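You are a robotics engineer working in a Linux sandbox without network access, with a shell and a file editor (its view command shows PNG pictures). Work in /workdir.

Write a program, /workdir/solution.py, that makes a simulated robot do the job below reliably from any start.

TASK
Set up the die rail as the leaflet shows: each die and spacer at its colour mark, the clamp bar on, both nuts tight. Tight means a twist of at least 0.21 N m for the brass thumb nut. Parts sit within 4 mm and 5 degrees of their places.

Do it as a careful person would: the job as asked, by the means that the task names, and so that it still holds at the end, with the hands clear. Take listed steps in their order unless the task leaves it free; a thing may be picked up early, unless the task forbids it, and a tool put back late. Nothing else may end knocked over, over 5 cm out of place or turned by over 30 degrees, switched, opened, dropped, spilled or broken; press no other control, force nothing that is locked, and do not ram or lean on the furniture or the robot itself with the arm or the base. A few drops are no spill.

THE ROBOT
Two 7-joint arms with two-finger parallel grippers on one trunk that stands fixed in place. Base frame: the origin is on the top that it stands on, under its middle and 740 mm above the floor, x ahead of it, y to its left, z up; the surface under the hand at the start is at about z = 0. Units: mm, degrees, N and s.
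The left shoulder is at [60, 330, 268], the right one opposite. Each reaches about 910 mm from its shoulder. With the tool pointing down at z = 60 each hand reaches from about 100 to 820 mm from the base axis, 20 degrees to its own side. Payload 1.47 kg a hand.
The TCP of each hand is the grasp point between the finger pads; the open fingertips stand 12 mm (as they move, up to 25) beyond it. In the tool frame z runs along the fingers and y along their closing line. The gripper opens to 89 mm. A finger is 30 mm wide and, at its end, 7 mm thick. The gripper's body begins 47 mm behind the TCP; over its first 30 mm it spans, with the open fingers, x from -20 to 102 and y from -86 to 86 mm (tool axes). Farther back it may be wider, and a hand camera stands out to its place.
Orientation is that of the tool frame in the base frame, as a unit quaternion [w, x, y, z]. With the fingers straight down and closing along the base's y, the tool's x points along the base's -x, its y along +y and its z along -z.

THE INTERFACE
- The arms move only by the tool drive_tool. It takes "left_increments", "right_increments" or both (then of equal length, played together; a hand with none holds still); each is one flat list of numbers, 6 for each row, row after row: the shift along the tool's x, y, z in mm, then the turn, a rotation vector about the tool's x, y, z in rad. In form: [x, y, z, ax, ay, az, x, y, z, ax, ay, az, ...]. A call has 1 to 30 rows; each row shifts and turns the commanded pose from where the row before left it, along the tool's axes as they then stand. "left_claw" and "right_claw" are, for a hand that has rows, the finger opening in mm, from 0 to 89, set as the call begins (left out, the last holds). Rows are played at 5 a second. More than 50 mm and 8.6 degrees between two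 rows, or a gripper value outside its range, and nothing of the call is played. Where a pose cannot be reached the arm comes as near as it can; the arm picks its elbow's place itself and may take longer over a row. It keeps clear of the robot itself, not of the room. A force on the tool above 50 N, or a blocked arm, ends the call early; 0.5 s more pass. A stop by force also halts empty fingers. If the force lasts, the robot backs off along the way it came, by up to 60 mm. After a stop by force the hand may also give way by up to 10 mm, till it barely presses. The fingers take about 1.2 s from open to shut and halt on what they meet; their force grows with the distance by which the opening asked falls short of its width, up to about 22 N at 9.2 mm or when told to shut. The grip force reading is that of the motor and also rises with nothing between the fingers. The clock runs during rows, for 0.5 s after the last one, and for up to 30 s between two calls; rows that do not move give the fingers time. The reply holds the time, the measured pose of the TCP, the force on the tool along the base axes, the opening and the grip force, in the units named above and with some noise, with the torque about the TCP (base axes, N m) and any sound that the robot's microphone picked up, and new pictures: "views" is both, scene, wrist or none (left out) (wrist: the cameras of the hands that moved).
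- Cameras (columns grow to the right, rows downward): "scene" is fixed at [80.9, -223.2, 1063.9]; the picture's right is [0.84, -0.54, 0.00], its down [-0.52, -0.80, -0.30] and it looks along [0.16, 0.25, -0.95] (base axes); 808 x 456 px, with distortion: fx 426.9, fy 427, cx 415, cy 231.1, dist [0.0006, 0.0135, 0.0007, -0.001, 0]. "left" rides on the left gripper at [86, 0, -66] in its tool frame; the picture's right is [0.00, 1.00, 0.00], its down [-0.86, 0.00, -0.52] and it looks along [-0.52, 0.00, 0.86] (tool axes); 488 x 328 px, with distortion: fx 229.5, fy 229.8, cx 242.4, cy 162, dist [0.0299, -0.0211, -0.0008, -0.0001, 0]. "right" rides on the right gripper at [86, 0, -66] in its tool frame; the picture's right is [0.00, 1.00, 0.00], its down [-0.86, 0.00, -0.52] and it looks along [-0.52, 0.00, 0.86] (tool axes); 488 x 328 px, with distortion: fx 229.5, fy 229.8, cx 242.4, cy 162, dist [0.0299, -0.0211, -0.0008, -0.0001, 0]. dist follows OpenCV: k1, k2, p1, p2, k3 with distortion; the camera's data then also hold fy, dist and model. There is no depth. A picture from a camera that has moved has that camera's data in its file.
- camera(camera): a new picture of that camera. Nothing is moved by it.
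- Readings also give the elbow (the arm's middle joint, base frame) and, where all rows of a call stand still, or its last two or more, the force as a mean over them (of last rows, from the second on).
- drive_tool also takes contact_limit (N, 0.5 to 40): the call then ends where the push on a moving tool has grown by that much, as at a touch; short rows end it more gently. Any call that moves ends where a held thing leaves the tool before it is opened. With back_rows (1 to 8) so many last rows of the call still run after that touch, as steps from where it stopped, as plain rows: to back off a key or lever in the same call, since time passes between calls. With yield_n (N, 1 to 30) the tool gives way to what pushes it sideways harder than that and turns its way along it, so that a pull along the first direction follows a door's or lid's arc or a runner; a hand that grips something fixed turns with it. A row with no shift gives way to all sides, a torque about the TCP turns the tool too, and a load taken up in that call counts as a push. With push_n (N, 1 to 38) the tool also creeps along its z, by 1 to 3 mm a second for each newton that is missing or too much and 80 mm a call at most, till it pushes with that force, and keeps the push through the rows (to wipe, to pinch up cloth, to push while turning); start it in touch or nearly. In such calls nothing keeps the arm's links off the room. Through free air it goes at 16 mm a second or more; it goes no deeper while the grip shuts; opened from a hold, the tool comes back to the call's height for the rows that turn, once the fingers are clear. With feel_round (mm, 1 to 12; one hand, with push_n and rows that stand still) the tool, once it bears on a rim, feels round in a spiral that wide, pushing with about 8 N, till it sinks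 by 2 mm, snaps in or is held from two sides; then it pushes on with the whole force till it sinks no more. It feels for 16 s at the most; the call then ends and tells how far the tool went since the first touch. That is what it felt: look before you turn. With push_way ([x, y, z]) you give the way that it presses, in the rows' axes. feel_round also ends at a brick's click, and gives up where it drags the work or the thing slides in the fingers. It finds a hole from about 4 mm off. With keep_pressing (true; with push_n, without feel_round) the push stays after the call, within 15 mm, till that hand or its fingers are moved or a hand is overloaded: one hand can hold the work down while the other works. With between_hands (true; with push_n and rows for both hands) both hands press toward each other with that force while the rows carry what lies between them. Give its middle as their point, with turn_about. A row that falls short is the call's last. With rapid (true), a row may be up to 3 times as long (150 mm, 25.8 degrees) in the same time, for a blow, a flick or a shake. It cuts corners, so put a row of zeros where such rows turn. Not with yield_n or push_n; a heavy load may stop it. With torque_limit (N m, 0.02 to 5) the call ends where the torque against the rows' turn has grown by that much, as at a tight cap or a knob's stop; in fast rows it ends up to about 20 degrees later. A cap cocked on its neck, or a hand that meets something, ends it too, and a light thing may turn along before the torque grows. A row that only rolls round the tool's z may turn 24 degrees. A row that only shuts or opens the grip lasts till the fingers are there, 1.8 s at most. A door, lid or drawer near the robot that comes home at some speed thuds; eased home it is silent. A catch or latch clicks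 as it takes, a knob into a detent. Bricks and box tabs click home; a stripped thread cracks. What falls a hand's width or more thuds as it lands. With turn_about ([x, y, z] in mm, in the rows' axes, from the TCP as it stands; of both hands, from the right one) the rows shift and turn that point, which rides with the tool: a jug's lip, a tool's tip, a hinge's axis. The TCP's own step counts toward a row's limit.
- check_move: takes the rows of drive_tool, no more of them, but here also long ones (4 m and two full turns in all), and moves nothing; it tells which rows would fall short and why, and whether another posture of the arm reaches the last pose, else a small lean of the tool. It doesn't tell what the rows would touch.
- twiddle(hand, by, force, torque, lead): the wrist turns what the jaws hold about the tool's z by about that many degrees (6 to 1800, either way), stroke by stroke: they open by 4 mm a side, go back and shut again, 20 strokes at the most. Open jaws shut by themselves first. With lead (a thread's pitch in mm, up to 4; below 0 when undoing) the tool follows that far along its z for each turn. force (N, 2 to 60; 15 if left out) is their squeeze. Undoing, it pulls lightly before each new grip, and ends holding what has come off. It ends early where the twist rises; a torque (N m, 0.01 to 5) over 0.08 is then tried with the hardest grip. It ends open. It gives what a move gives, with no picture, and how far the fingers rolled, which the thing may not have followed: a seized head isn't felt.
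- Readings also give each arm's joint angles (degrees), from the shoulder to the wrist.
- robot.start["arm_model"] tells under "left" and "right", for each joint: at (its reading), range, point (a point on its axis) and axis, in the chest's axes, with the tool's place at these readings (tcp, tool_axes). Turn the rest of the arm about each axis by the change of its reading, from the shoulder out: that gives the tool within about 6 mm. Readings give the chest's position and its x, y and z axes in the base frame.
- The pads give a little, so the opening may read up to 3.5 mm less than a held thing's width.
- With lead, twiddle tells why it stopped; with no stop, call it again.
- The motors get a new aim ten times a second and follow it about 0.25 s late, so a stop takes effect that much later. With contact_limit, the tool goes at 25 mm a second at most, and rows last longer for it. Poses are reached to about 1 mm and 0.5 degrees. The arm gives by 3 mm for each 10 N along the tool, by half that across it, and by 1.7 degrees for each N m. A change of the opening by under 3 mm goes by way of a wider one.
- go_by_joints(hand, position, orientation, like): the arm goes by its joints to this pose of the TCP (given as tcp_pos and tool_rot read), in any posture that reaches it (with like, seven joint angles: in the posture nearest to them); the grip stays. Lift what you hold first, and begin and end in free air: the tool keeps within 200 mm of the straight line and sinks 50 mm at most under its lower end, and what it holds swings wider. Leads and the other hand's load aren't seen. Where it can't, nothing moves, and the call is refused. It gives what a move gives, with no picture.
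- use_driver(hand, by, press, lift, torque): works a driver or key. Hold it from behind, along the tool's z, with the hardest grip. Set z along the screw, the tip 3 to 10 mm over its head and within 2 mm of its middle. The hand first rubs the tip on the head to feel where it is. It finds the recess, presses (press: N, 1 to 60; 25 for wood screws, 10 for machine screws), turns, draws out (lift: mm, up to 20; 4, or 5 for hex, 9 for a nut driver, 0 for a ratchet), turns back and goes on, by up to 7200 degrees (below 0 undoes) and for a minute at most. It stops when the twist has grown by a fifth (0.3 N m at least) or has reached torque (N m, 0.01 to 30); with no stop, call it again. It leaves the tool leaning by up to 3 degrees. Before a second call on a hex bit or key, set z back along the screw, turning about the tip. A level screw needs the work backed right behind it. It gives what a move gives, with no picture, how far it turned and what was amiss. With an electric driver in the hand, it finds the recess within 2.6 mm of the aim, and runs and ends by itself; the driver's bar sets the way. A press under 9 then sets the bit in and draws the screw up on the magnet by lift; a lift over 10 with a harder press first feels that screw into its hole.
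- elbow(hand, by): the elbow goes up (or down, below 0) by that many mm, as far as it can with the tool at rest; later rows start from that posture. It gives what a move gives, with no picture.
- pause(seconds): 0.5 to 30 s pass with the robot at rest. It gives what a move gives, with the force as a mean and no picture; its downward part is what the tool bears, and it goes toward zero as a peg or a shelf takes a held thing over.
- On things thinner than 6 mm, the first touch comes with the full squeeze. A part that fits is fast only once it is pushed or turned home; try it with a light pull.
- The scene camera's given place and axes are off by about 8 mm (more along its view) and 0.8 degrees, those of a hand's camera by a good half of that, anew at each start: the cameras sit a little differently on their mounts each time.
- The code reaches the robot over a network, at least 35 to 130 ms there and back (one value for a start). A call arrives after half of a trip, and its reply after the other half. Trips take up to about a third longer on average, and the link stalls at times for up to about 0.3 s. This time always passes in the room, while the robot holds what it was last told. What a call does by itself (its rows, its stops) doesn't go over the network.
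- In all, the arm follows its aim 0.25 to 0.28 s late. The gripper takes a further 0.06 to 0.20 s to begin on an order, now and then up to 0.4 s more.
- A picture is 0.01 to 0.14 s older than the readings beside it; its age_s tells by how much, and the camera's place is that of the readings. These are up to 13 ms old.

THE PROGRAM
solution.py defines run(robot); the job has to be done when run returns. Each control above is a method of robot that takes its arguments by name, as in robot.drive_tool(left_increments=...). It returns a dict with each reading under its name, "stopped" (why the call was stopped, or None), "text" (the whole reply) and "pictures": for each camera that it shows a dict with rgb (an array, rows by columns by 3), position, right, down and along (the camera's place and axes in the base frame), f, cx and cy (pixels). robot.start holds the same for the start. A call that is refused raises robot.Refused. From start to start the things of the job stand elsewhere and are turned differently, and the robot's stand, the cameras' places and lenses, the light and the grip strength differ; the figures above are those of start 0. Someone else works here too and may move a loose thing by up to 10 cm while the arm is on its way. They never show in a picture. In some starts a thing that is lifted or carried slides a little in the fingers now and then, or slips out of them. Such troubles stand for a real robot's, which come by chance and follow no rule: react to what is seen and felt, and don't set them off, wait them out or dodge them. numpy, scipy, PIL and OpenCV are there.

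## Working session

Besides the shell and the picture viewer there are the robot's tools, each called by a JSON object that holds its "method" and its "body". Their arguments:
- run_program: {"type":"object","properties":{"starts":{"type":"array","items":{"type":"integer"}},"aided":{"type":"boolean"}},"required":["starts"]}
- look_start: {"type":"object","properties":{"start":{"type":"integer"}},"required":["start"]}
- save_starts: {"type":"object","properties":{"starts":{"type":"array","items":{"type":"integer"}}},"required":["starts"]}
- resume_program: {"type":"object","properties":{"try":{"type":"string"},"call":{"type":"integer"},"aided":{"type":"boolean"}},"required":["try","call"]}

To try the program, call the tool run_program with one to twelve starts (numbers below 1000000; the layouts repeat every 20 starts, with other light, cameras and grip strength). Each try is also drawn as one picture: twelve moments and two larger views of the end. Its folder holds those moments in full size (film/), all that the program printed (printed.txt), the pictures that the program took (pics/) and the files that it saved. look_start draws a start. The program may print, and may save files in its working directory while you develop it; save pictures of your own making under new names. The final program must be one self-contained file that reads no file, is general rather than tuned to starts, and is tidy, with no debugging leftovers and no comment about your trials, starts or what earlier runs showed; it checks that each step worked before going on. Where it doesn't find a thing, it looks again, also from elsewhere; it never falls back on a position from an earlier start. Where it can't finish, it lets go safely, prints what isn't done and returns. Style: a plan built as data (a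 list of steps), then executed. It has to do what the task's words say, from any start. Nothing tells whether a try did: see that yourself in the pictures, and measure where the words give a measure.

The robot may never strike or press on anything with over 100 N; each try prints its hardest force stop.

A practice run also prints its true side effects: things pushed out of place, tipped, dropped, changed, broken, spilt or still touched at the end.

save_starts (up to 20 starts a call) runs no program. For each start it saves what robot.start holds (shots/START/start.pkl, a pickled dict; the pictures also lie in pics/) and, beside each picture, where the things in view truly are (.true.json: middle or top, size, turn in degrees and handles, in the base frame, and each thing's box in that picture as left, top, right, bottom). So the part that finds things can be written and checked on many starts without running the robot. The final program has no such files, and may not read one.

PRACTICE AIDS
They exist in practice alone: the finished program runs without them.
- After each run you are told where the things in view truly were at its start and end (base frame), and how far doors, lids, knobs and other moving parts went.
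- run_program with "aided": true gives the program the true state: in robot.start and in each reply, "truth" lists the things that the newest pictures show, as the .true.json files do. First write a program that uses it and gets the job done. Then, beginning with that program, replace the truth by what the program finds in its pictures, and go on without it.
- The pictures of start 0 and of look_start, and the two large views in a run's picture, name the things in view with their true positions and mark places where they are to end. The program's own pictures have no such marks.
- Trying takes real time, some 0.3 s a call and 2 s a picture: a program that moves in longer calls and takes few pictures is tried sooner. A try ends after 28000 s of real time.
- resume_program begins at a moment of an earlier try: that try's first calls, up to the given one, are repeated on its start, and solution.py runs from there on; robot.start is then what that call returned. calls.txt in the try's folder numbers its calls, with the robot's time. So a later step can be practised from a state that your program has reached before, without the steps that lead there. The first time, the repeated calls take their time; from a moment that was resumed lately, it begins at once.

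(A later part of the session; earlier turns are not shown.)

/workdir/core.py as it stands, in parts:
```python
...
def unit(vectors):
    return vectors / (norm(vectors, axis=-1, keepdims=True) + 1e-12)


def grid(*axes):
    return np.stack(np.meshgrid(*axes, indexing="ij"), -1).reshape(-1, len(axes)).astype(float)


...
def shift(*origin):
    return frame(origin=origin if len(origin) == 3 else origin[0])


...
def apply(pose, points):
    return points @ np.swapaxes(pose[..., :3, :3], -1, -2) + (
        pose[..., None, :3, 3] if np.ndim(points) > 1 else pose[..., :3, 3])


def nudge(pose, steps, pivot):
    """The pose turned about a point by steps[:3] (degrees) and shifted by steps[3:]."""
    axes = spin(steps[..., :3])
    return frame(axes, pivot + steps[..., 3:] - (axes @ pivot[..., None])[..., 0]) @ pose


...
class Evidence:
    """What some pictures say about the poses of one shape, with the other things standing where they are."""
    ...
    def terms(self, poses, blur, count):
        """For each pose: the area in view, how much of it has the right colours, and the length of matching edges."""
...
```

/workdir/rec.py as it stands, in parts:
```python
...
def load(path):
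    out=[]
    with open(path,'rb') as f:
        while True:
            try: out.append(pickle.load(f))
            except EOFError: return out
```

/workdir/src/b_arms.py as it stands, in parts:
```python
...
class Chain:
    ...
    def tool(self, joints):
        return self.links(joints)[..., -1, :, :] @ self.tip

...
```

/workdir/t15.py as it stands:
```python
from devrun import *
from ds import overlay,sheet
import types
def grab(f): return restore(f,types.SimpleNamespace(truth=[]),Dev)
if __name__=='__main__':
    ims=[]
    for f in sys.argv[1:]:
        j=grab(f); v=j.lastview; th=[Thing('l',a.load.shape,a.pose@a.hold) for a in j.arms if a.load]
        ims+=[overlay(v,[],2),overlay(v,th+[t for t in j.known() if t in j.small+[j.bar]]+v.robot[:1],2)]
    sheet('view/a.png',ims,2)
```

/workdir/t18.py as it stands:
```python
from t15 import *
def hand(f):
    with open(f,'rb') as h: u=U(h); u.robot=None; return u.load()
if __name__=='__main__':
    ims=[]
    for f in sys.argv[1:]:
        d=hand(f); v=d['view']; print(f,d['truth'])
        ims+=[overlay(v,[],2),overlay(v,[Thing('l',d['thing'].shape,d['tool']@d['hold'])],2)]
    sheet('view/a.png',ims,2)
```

View /workdir/view/a.png

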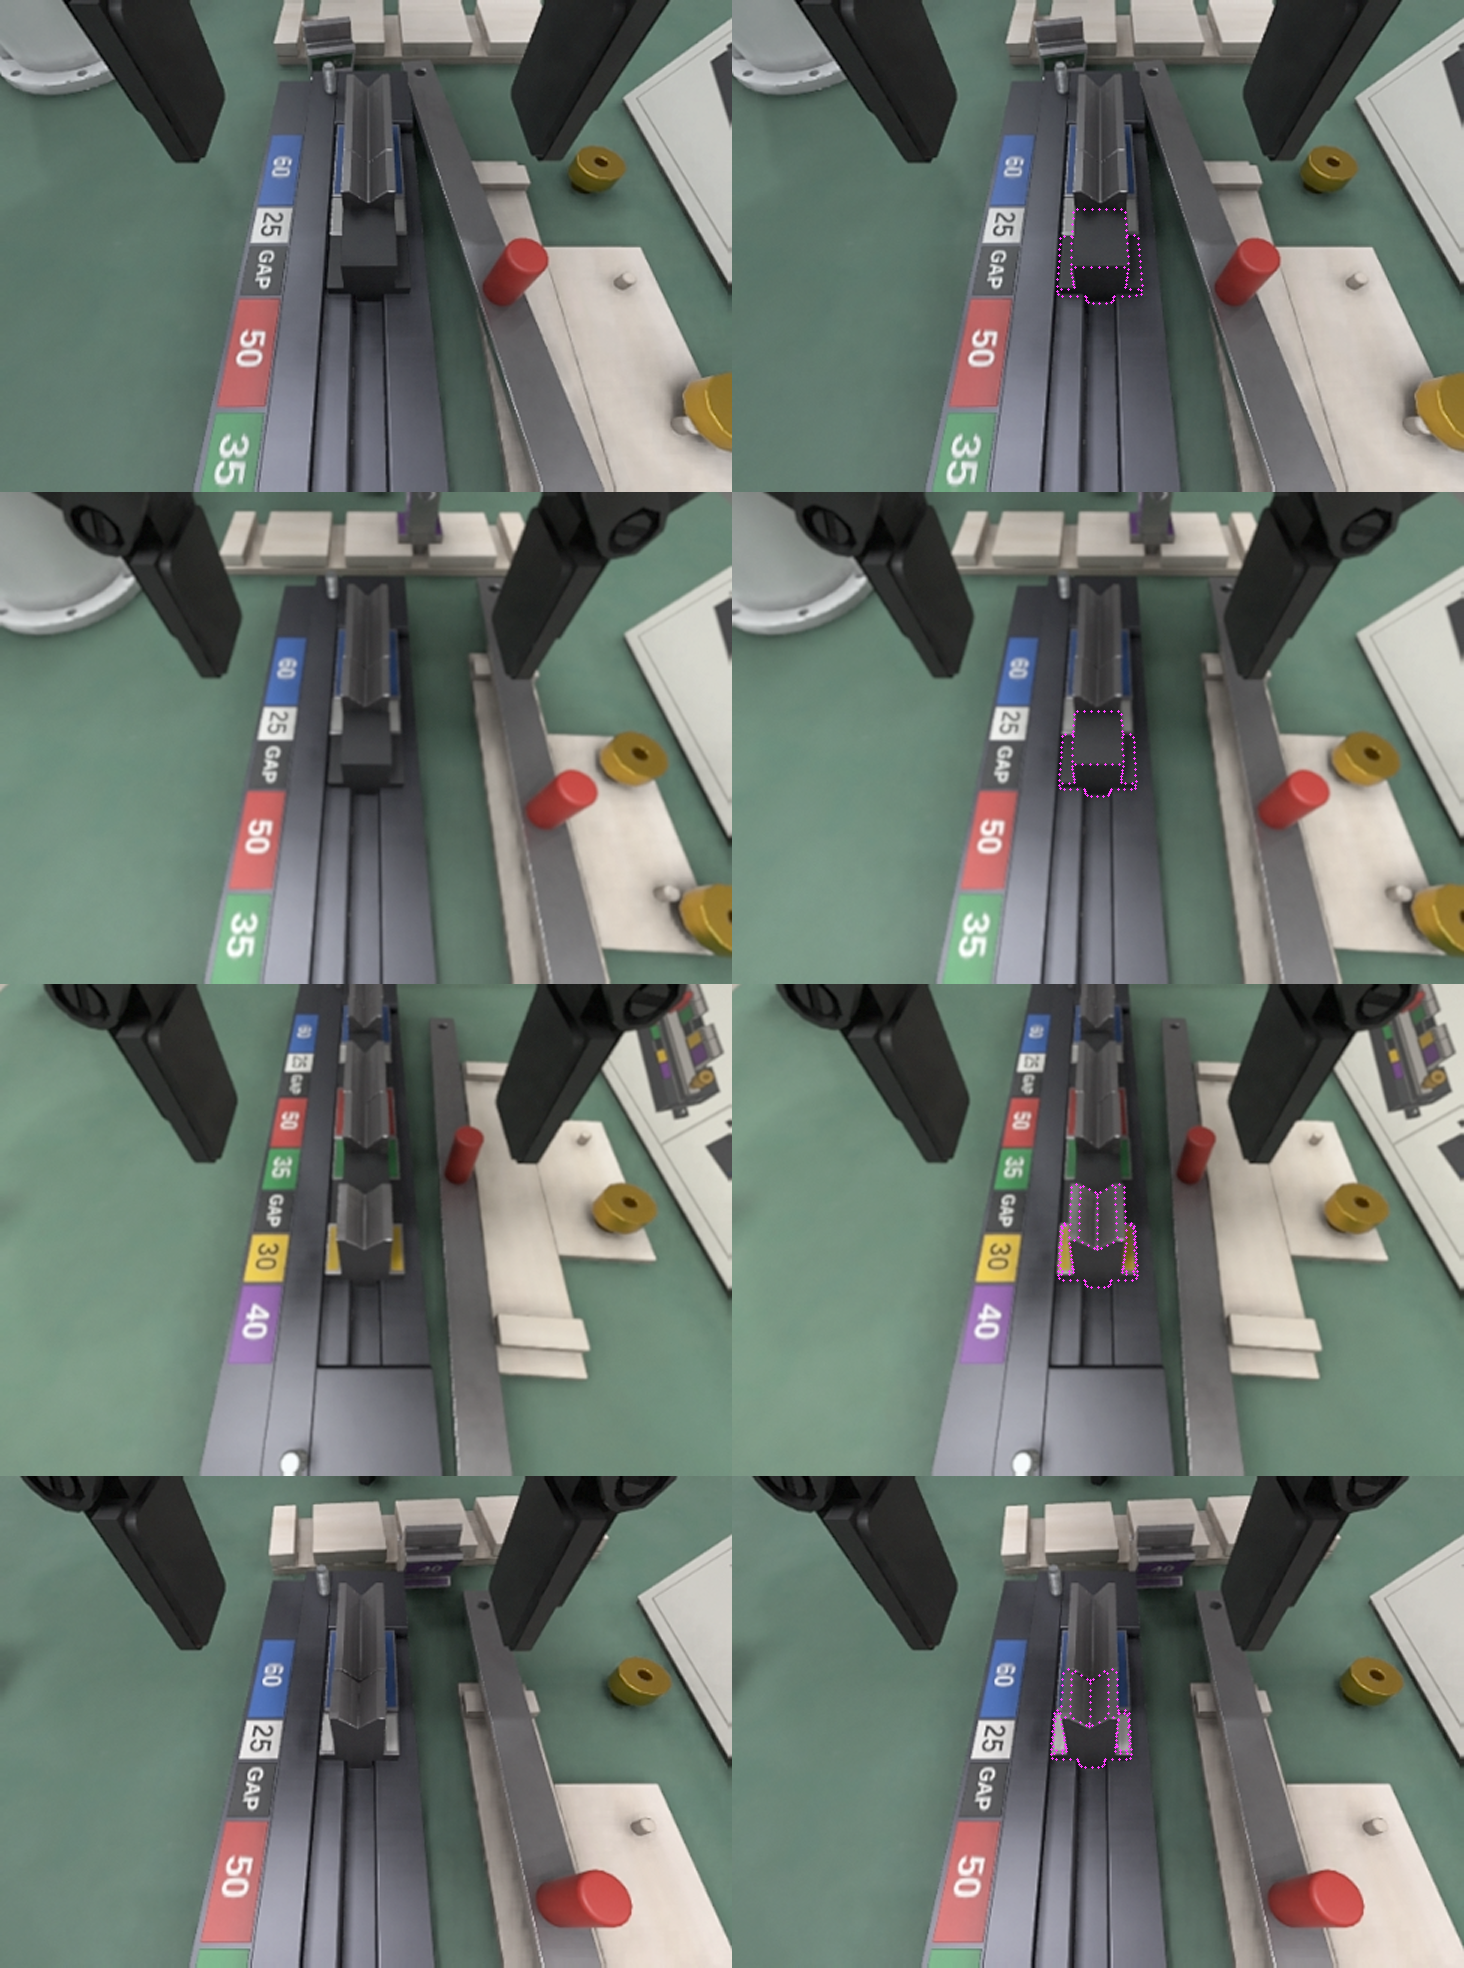

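```bash
cd /workdir; export OMP_NUM_THREADS=1 OPENBLAS_NUM_THREADS=1; grep -A14 "TAKE purple" runs/022_start3/log.txt | cut -c1-200; grep -B7 -A22 "TROUBLE the white die slipped" runs/022_start4/log.txt | cut -c1-220; python3 - <<'E'
import rec
c=rec.load('runs/022_start4/rec.pkl')
for n,k,r in c:
    if not isinstance(r,str) and r.get('stopped') and 'as was asked' not in r['stopped']: print(n,r['text'][:700])
E
python3 t18.py runs/022_start3/hand_28[0-9]*; ls runs/022_start3/hand_28*
```

```text
TAKE purple die at [418.8 517.6  26.8] yaw 68.9 lean 0.0 | err [-0.2 -0.4  0.8] dyaw -0.1 tilt 0 left c2.4 w24 open[40 40] lean 0>0 g[-0.  0. 24.] goal [324.86 -41.34  14.  ]
  280 t614 [3.0+2.4] go_by l position=[418.8, 517.6, 109.7] -> [418.3, 517.7, 110.1] F[0.0, -0.4, 0.0] w88.4 g0.2 11.0  
  281 t616 [0.0+1.6] drive l left=[-0.0, -0.0, 15.0, 0.0, -0.0, -0.0] contact_limit=6 left_claw=40.0 -> [417.6, 516.9, 94.2] F[0.1, -0.1, -0.1] w40.0 g0.1   
  282 t616 [0.0+1.4] drive l left=[0.0, 0.0, 0.0, 0.0, 0.0, 0.0] views=wrist -> [417.7, 517.0, 94.4] F[-0.2, -0.8, 0.0] w40.0 g0.1   
  283 t620 [0.9+2.2] drive l left=[-0.1, 0.3, 45.2, 0.0, -0.0, -0.0] contact_limit=6 -> [418.1, 517.6, 48.9] F[-0.1, -0.3, -0.6] w40.0 g0.1   
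  284 t622 [0.0+1.7] drive l left=[0.0, 0.0, 0.0, 0.0, 0.0, 0.0] left_claw=0.0 -> [418.4, 517.5, 49.1] F[0.9, -1.2, 0.9] w24.0 g25.8   
  285 t625 [0.0+2.0] drive l left=[-0.0, -0.0, -15.0, 0.0, -0.0, 0.0] contact_limit=18 -> [418.0, 517.5, 63.9] F[-0.5, -0.4, -3.6] w24.0 g25.6   
  286 t627 [0.0+2.1] drive l left=[-0.0, -0.0, -76.4, 0.0, -0.0, 0.0] -> [417.5, 518.0, 141.2] F[0.6, -0.5, -4.0] w24.0 g25.8   
  287 t628 [0.0+1.6] drive l left=[0.0, 0.0, 0.0, 0.0, 0.0, 0.0] views=wrist -> [417.4, 518.0, 141.1] F[1.2, -0.4, -3.7] w24.0 g25.5   
LIFTED purple die at [417.4 518.  118.2] yaw 68.8 lean 0.1 | err [-0.6 -1.   0.2] dyaw -0.2 tilt 0
  288 t630 [0.1+2.7] go_by l position=[324.9, -41.3, 140.9] -> [324.0, -41.4, 141.2] F[0.1, -0.8, -4.1] w24.0 g25.6 7.0  
  289 t631 [0.0+1.6] drive l left=[0.0, 0.0, 0.0, 0.0, 0.0, 0.0] views=wrist -> [324.7, -40.6, 141.0] F[0.3, 0.7, -3.7] w24.0 g26.1   
HOLD trusted purple die at [324.7 -40.6 118.1] yaw -90.0 lean 0.0 | err [-0.3  0.4  4.1] dyaw 0.0 tilt 1
  290 t634 [0.0+2.0] drive l left=[0.0, -0.0, 20.0, -0.0, -0.0, -0.0] -> [325.8, -42.0, 122.8] F[0.9, 0.1, -4.1] w24.0 g26.0   
  291 t637 [0.0+2.7] drive l left=[0.0, -0.0, 45.0, -0.0, -0.0, -0.0] contact_limit=5 -> [326.1, -41.0, 76.2] F[0.8, 0.2, -4.1] w24.0 g26.2   
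  142 t360 [2.7+3.0] go_by l position=[509.2, 358.1, 108.5] -> [509.4, 358.5, 108.5] F[0.1, -0.2, -0.5] w88.7 g0.0 1.0  
  143 t362 [0.0+1.6] drive l left=[0.0, -0.0, 15.0, -0.0, -0.0, 0.0] contact_limit=6 left_claw=40.0 -> [508.9, 357.8, 93.5] F[0.2, 0.3, 0.3] w39.5 g0.1   
  144 t363 [0.0+1.4] drive l left=[0.0, 0.0, 0.0, 0.0, 0.0, 0.0] views=wrist -> [508.9, 357.8, 93.6] F[0.7, -0.3, 0.4] w39.5 g0.1   
  145 t366 [0.7+1.8] drive l left=[-0.2, 0.1, 45.0, -0.0, -0.0, 0.1] contact_limit=6 -> [509.2, 358.5, 48.3] F[-1.0, 0.5, -0.6] w39.5 g0.0   
  146 t368 [0.0+2.1] drive l left=[0.0, 0.0, 0.0, 0.0, 0.0, 0.0] left_claw=0.0 -> [509.2, 358.4, 48.4] F[0.6, 0.7, -0.3] w24.1 g26.8   
  147 t371 [0.0+1.8] drive l left=[-0.0, 0.0, -15.0, 0.0, -0.0, -0.0] contact_limit=18 -> [509.5, 358.2, 63.7] F[-0.6, 0.0, -1.9] w24.1 g26.4   
  148 t373 [0.0+1.9] drive l left=[-0.0, 0.0, -77.4, 0.0, -0.0, -0.0] -> [510.1, 357.8, 141.6] F[0.2, -0.4, 0.7] w0.0 g21.8  stopped in row 8 (left hand): the held thing left the tool; the commanded pose is now the measu
TROUBLE the white die slipped out of the fingers ['seat', 'fetch', 'take', 'take', 'move', 'glide', 'drive', 'call']
  149 t376 [0.1+1.6] drive l left=[0.0, 0.0, 0.0, 0.0, 0.0, 0.0] left_claw=89.0 -> [510.2, 357.8, 141.5] F[1.4, 0.4, 0.6] w88.6 g0.0   
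  150 t377 [0.1+0.8] go_by l position=[540.7, 410.8, 194.0] -> [540.4, 410.8, 193.8] F[0.1, 0.7, -0.2] w88.6 g0.0 2.0  
  151 t378 [0.0+1.4] drive l left=[0.0, 0.0, 0.0, 0.0, 0.0, 0.0] views=wrist -> [540.4, 411.1, 193.9] F[-0.2, 0.4, 0.3] w88.6 g0.0   
  152 t381 [0.2+2.1] go_by l position=[526.5, 303.3, 194.0] -> [526.8, 303.0, 194.2] F[0.2, -0.1, 0.9] w88.6 g0.1 6.0  
  153 t382 [0.0+1.4] drive l left=[0.0, 0.0, 0.0, 0.0, 0.0, 0.0] views=wrist -> [526.8, 303.3, 193.9] F[-0.3, 0.2, -0.7] w88.6 g0.0   
  154 t383 [0.5+0.9] go_by l position=[489.9, 313.6, 115.1] -> [489.7, 313.9, 115.3] F[0.0, -0.1, -0.3] w88.6 g0.1 6.0  
  155 t384 [0.0+1.4] drive l left=[0.0, 0.0, 0.0, 0.0, 0.0, 0.0] views=wrist -> [489.8, 313.8, 115.3] F[0.5, -0.4, -0.5] w88.6 g0.2   
  156 t388 [0.1+2.5] go_by l position=[491.5, 326.1, 115.1] -> [491.7, 326.2, 114.8] F[-0.5, 0.6, -0.7] w88.6 g0.1 3.0  
  157 t388 [0.0+1.8] drive l left=[0.0, 0.0, 0.0, 0.0, 0.0, 0.0] views=wrist -> [491.7, 326.2, 114.8] F[0.1, -0.1, 0.0] w88.6 g0.0   
IDENT [488. 320.  18.] white die -> ['white die at [487.7 317.4  12.3] yaw 37.4 lean 90.8 | err [-0.3  0.4 -0.7] dyaw -24.6 tilt 90']
  158 t393 [1.6+2.5] go_by l position=[350.0, 630.0, 320.0] -> [351.0, 629.9, 320.1] F[-0.3, -0.2, -0.9] w88.6 g0.0 1.0  
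TAKE white die at [487.7 317.4  12.3] yaw 37.4 lean 90.8 | err [-0.3  0.4 -0.7] dyaw -24.6 tilt 90 left c9.4 w24 open[35 40] lean 30>59 g[ 0.3 -0.  34.5] goal [490. 360.   0.]
  159 t399 [4.3+3.5] go_by l position=[466.1, 278.7, 110.6] -> [466.5, 277.1, 110.5] F[-0.6, -0.6, 0.4] w88.6 g0.0 5.0  
  160 t402 [0.0+2.2] drive l left=[19.8, 0.2, 33.2, -0.0, 0.0, -0.0] contact_limit=6 left_claw=35.0 -> [466.0, 277.8, 72.0] F[-0.4, -0.2, 1.2] w35.0 g0.0   
  161 t403 [0.0+1.7] drive l left=[0.0, 0.0, 0.0, 0.0, 0.0, 0.0] views=wrist -> [466.2, 277.8, 72.0] F[0.9, -0.3, -0.4] w35.0 g0.1   
  162 t407 [1.1+2.1] drive l left=[-0.4, -0.5, 44.8, -0.5, 0.4, -0.0] contact_limit=6 -> [478.3, 297.9, 34.0] F[0.3, 0.5, -0.7] w34.5 g0.1   
  163 t409 [0.0+1.9] drive l left=[0.0, 0.0, 0.0, 0.0, 0.0, 0.0] left_claw=0.0 -> [478.1, 298.0, 34.0] F[-0.7, 0.7, -0.3] w24.1 g26.8   
  164 t411 [0.0+2.9] drive l left=[-7.6, 0.0, -12.9, 0.0, -0.0, 0.0] contact_limit=18 -> [477.9, 297.9, 48.9] F[-0.3, -0.2, -2.3] w24.1 g26.7   
  165 t413 [0.0+2.2] drive l left=[-39.1, 0.0, -66.6, 0.0, -0.0, 0.0] -> [477.6, 297.6, 126.5] F[0.1, 0.6, -2.8] w24.1 g26.9   
  166 t414 [0.0+1.7] drive l left=[0.0, 0.0, 0.0, 0.0, 0.0, 0.0] views=wrist -> [477.6, 297.7, 126.4] F[0.1, -1.3, -1.9] w24.1 g26.8   
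LIFTED white die at [487.7 316.2 105.3] yaw 35.9 lean 90.4 | err [-0.3  0.2  0.3] dyaw -23.1 tilt 90
   REFUSED go_by_joints left position=[558.7, 360.0, 198.9] it found no way there; nothing moved [ -7.   3.  -1. 159. -10. -42.   4.]
drive_tool t: 372.9
left_tcp_pos: [510.1, 357.8, 141.6]
left_tool_rot: [0.0, 0.866, 0.499, 0.0]
left_ft_force: [0.2, -0.4, 0.7]
left_mean force: [-0.58, 0.33, -0.04]
left_torque: [0.0, -0.02, 0.01]
left_grip_width: 0.0
left_grip_force: 21.8
left_joint angles: [-4.5, 2.9, 1.0, 128.7, -0.1, 48.3, 56.5]
left_elbow: [125.3, 334.6, 556.0]
right_tcp_pos: [349.9, -629.5, 320.1]
right_tool_rot: [0.001, 0.906, -0.423, 0.0]
right_ft_force: [-0.4, 0.1, -0.4]
right_mean force: [-0.17, -0.45, -0.2]
right_torque: [0.03, -0.01, 0.02]
right_grip_width: 89.0
right_grip_force: 0.1
right_joint angles: [-47.0, -12.2, 0.9, 114.7, 0.1, 77.5, 3.9]
right_elbow: [54.7, -319.6, 563.5]
left joints allow a turn about the tool's z
runs/022_start3/hand_287_up.pkl {'name': 'purple-marked die', 'centre': [418.0, 519.0, 118.0], 'size': [40.0, 40.0, 52.0], 'yaw': 69.0, 'tilt': 0, 'foot_top_z': [92.0, 144.0]}
runs/022_start3/hand_289_goal.pkl {'name': 'purple-marked die', 'centre': [325.0, -41.0, 114.0], 'size': [40.0, 40.0, 52.0], 'yaw': -90.0, 'tilt': 1, 'foot_top_z': [88.0, 140.0]}
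runs/022_start3/hand_287_up.pkl
runs/022_start3/hand_289_goal.pkl
```

View /workdir/view/a.png

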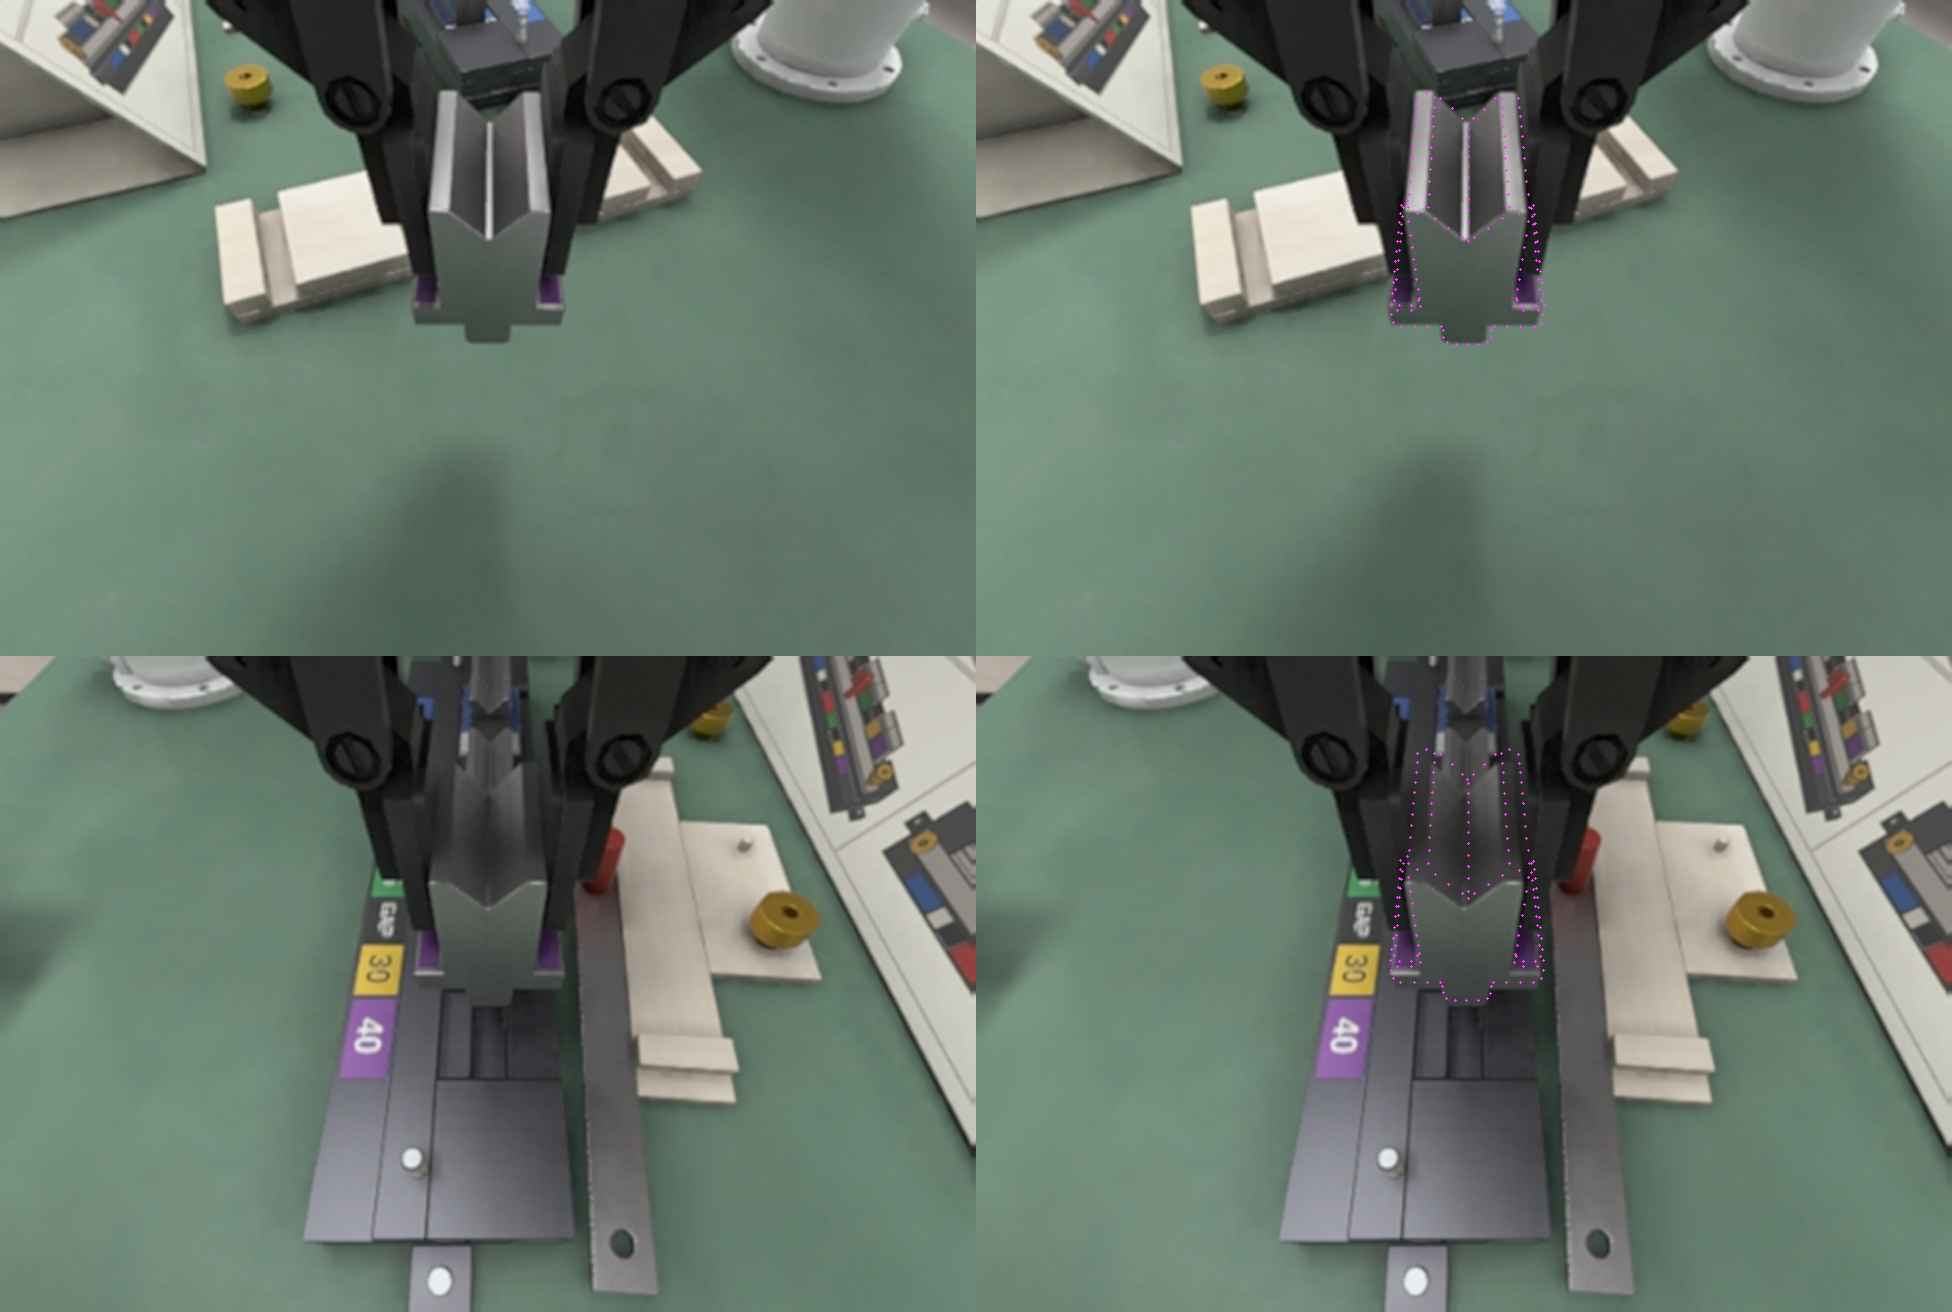

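```bash
cd /workdir; export OMP_NUM_THREADS=1 OPENBLAS_NUM_THREADS=1; cat > t21.py <<'E'
from t18 import *
rng=np.random.default_rng(0)
def est(ev,tool,pose,wc,ps,pl,pd):
    down=unit(-Z+tool[2,1]*tool[:3,1]); side=np.cross(tool[:3,1],down)
    basis=np.array([np.r_[tool[:3,1],0,0,0],np.r_[0,0,0,side],np.r_[0,0,0,down]])
    def worth(steps,blur):
        a,c,e=ev.terms(nudge(pose,steps@basis,tool[:3,3]+15*tool[:3,2]),blur,400)
        return (3*e+wc*c)*np.exp(-abs(steps)@(ps,pl,pd))
    steps=grid(range(-24,25,4),range(-8,9,2),np.arange(-3,17,1.))
    best=steps[worth(steps,1.2).argmax()]
    steps=best+grid(range(-3,4),np.arange(-1.5,1.6,.5),np.arange(-1.2,1.3,.3))
    best=steps[worth(steps,.7).argmax()]
    return nudge(pose,best@basis,tool[:3,3]+15*tool[:3,2]),best
fs=sorted(sum([glob.glob(a) for a in sys.argv[1:]],[]))
cfgs=[(0,.01,.03,.005),(.3,.01,.03,.005),(0,.02,.06,.01),(.3,.02,.06,.01),(1,.02,.06,.01)]
res={c:[] for c in cfgs}
for f in fs:
    try: d=hand(f)
    except Exception as e: print(f,e); continue
    t=d['thing']; tool=d['tool']; true=tool@d['hold']
    if t.shape is BAR: continue
    ev=Evidence([d['view']],t.shape,d['others']); m=apply(true,t.shape.middle)
    if norm(m-d['truth']['centre'])>3: true=shift(d['truth']['centre']-m)@true; m=apply(true,t.shape.middle)
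    line='%-32s %-10s'%(f[5:-4],t.name)
    for c in cfgs:
        out=[]
        for sl in (0,6):
            pose=shift(0,0,sl)@true
            p,b=est(ev,tool,pose,*c); e=apply(p,t.shape.middle)-m; out.append([e@tool[:3,0],e[2],b[0]])
        res[c].append(out); line+=' |'+' '.join('%4.1f %4.1f %2d;'%tuple(o) for o in out[1:])
    if max(abs(np.array(res[c][-1])).max() for c in cfgs)>2.1: print(line)
for c in cfgs:
    r=np.array(res[c]); print(c,len(r),'rms',np.sqrt((r**2).mean(0)).ravel(),'max',abs(r).max(0).ravel())
E
ls runs/*/hand_* | wc -l; time python3 t21.py 'runs/*/hand_*'
```

```text
92
011_start0/hand_199_goal         spacer     |-2.0 -2.7  0; |-1.5 -2.2  0; |-1.5 -2.1  0; | 0.0 -0.7  0; | 0.0 -0.7  0;
011_start2/hand_134_goal         spacer     | 5.2  8.3 -3; |-0.0  1.0  0; |-0.0  1.3  0; |-0.0  1.3  0; |-0.0  1.0  0;
011_start2/hand_178_goal         green die  | 3.0  4.9 -1; | 3.0  4.8  0; |-0.0  1.0  0; | 0.0  0.7  1; | 0.0  0.7  1;
014_start2/hand_110_goal         white die  | 1.4  3.7 -3; |-0.1  1.5 -2; |-0.1  1.5 -2; |-0.1  1.5 -2; |-0.1  1.5 -2;
014_start5/hand_128_goal         spacer     |-2.1 -2.0 -1; |-0.6  0.0 -1; |-1.6 -1.4 -1; |-0.1  0.0 -1; |-0.1  0.0 -1;
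022_start2/hand_112_up           white die  | 1.5  3.0 -1; | 1.0  2.4 -1; | 1.0  2.2 -1; |-0.0  1.0  0; |-0.0  1.0  0;
022_start2/hand_114_goal         white die  | 1.5  2.4 -1; | 0.5  1.3 -1; | 0.5  1.3 -1; |-0.0  1.0 -1; |-0.0  1.0 -1;
022_start2/hand_135_goal         spacer     |-2.4 -2.3  1; | 0.3  0.0  2; | 0.3  0.0  2; | 0.3  0.0  2; | 0.0  0.0  0;
022_start3/hand_107_up           blue die   |-0.1  5.2 -2; | 0.0  4.0  0; |-0.1  5.2 -2; | 0.0  4.3  0; | 0.0  3.7  0;
022_start3/hand_109_goal         blue die   | 1.4  6.6 -2; | 0.0  3.6  0; | 0.9  6.0 -2; | 0.0  3.7  0; | 0.0  3.7  0;
022_start3/hand_128_up           white die  | 3.0  5.2 -1; | 1.5  3.7 -1; | 1.5  3.7  0; |-0.0  1.3  0; |-0.0  1.3  0;
022_start3/hand_130_goal         white die  | 3.4  5.7 -3; | 3.4  5.7 -3; | 1.0  1.9 -1; |-0.0  1.0 -1; |-0.0  1.0 -1;
022_start3/hand_204_up           green die  |-1.4  9.4 17; | 0.1  7.6  0; |-0.0  8.1 16; | 0.1  7.6  0; | 0.1  7.6  0;
022_start3/hand_207_goal         green die  | 3.8  6.7 -3; |-0.1  0.3 -1; | 0.0  0.4  0; | 0.0  0.4  0; | 0.0  0.4  0;
022_start3/hand_265_up           yellow die | 2.0  4.9 -2; | 1.5  4.3 -2; | 1.5  4.3 -2; |-0.0  2.0 -1; |-0.0  2.0 -1;
022_start3/hand_267_goal         yellow die | 1.5  5.0  0; | 1.5  5.0 -1; | 1.5  5.0  0; | 1.5  5.0  0; | 1.5  5.0 -1;
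022_start3/hand_289_goal         purple die | 5.2  9.2 -3; | 0.4  1.0  4; | 0.3  2.9  3; | 0.5  1.9  0; | 0.5  1.9  0;
022_start4/hand_106_up           blue die   | 0.3  0.7 -7; | 0.0 -0.3  0; | 0.0 -0.3  0; | 0.0 -0.3  0; | 0.0  0.0  0;
022_start4/hand_108_goal         blue die   | 0.3  0.1 -7; | 0.0 -0.3  0; | 0.0 -0.3  0; | 0.0 -0.3  0; | 0.0 -0.3  0;
022_start4/hand_130_goal         white die  | 0.7  1.0  0; | 0.7  1.0  0; | 0.7  1.0  0; | 0.7  1.0  0; | 2.7  3.8  0;
022_start4/hand_189_up           white die  | 5.9  2.5  4; |-0.0 -0.7  0; |-0.0 -0.7  0; |-0.0 -0.7  0; |-0.0 -0.7  0;
022_start4/hand_264_up           red die    | 2.0  8.3  0; | 0.1  1.0  0; | 2.0  8.3  0; | 0.1  1.0  0; | 0.1  1.0  0;
022_start4/hand_265_up           red die    | 2.0  8.3  0; | 0.0  0.7  0; | 2.0  8.3  0; | 0.1  1.0  0; | 0.1  1.0  0;
022_start4/hand_266_up           red die    | 2.0  8.3  0; | 0.0  0.7  0; | 2.0  8.3  0; | 0.1  1.0  0; | 0.1  1.0  0;
022_start4/hand_267_up           red die    | 2.0  8.3  0; | 0.3  1.5 -1; | 2.0  8.3  0; | 0.1  1.0  0; | 0.2  1.3  0;
022_start4/hand_268_up           red die    | 2.0  8.3  0; | 0.3  1.5 -1; | 2.0  8.3  0; | 0.1  1.0  0; | 0.2  1.3  0;
022_start4/hand_269_up           red die    | 2.0  8.3  0; | 0.0  0.7  0; | 2.0  8.3  0; | 0.1  1.0  0; | 0.2  1.3  0;
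022_start4/hand_270_up           red die    | 2.0  8.3  0; | 0.3  1.5 -1; | 2.0  8.3  0; | 0.1  1.0  0; | 0.2  1.3  0;
(0, 0.01, 0.03, 0.005) 86 rms [0.94 1.18 1.37 1.57 3.49 2.41] max [ 5.85  4.2   7.    5.93  9.38 17.  ]
(0.3, 0.01, 0.03, 0.005) 86 rms [0.5  1.05 0.88 0.69 1.73 0.91] max [1.5  4.2  4.   3.4  7.64 4.  ]
(0, 0.02, 0.06, 0.01) 86 rms [0.44 1.1  0.73 0.76 2.9  1.9 ] max [ 2.    4.2   3.    1.99  8.26 16.  ]
(0.3, 0.02, 0.06, 0.01) 86 rms [0.19 0.97 0.47 0.28 1.43 0.54] max [1.49 4.2  2.   1.49 7.64 2.  ]
(1, 0.02, 0.06, 0.01) 86 rms [0.2  0.94 0.43 0.37 1.5  0.44] max [1.49 4.2  2.   2.68 7.64 2.  ]
real	1m59.899s
user	1m57.582s
sys	0m1.216s
```

```bash
cd /workdir; export OMP_NUM_THREADS=1 OPENBLAS_NUM_THREADS=1; python3 t18.py runs/022_start3/hand_{107_up,204_up,267_goal}.pkl
```

```text
runs/022_start3/hand_107_up.pkl {'name': 'blue-marked die', 'centre': [243.0, -243.0, 118.0], 'size': [60.0, 40.0, 52.0], 'yaw': -94.0, 'tilt': 0, 'foot_top_z': [92.0, 144.0]}
runs/022_start3/hand_204_up.pkl {'name': 'green-marked die', 'centre': [263.0, 327.0, 118.0], 'size': [35.0, 40.0, 52.0], 'yaw': -31.0, 'tilt': 60, 'foot_top_z': [87.0, 148.0]}
runs/022_start3/hand_267_goal.pkl {'name': 'yellow-marked die', 'centre': [325.0, -7.0, 119.0], 'size': [30.0, 40.0, 52.0], 'yaw': 90.0, 'tilt': 1, 'foot_top_z': [93.0, 145.0]}
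```

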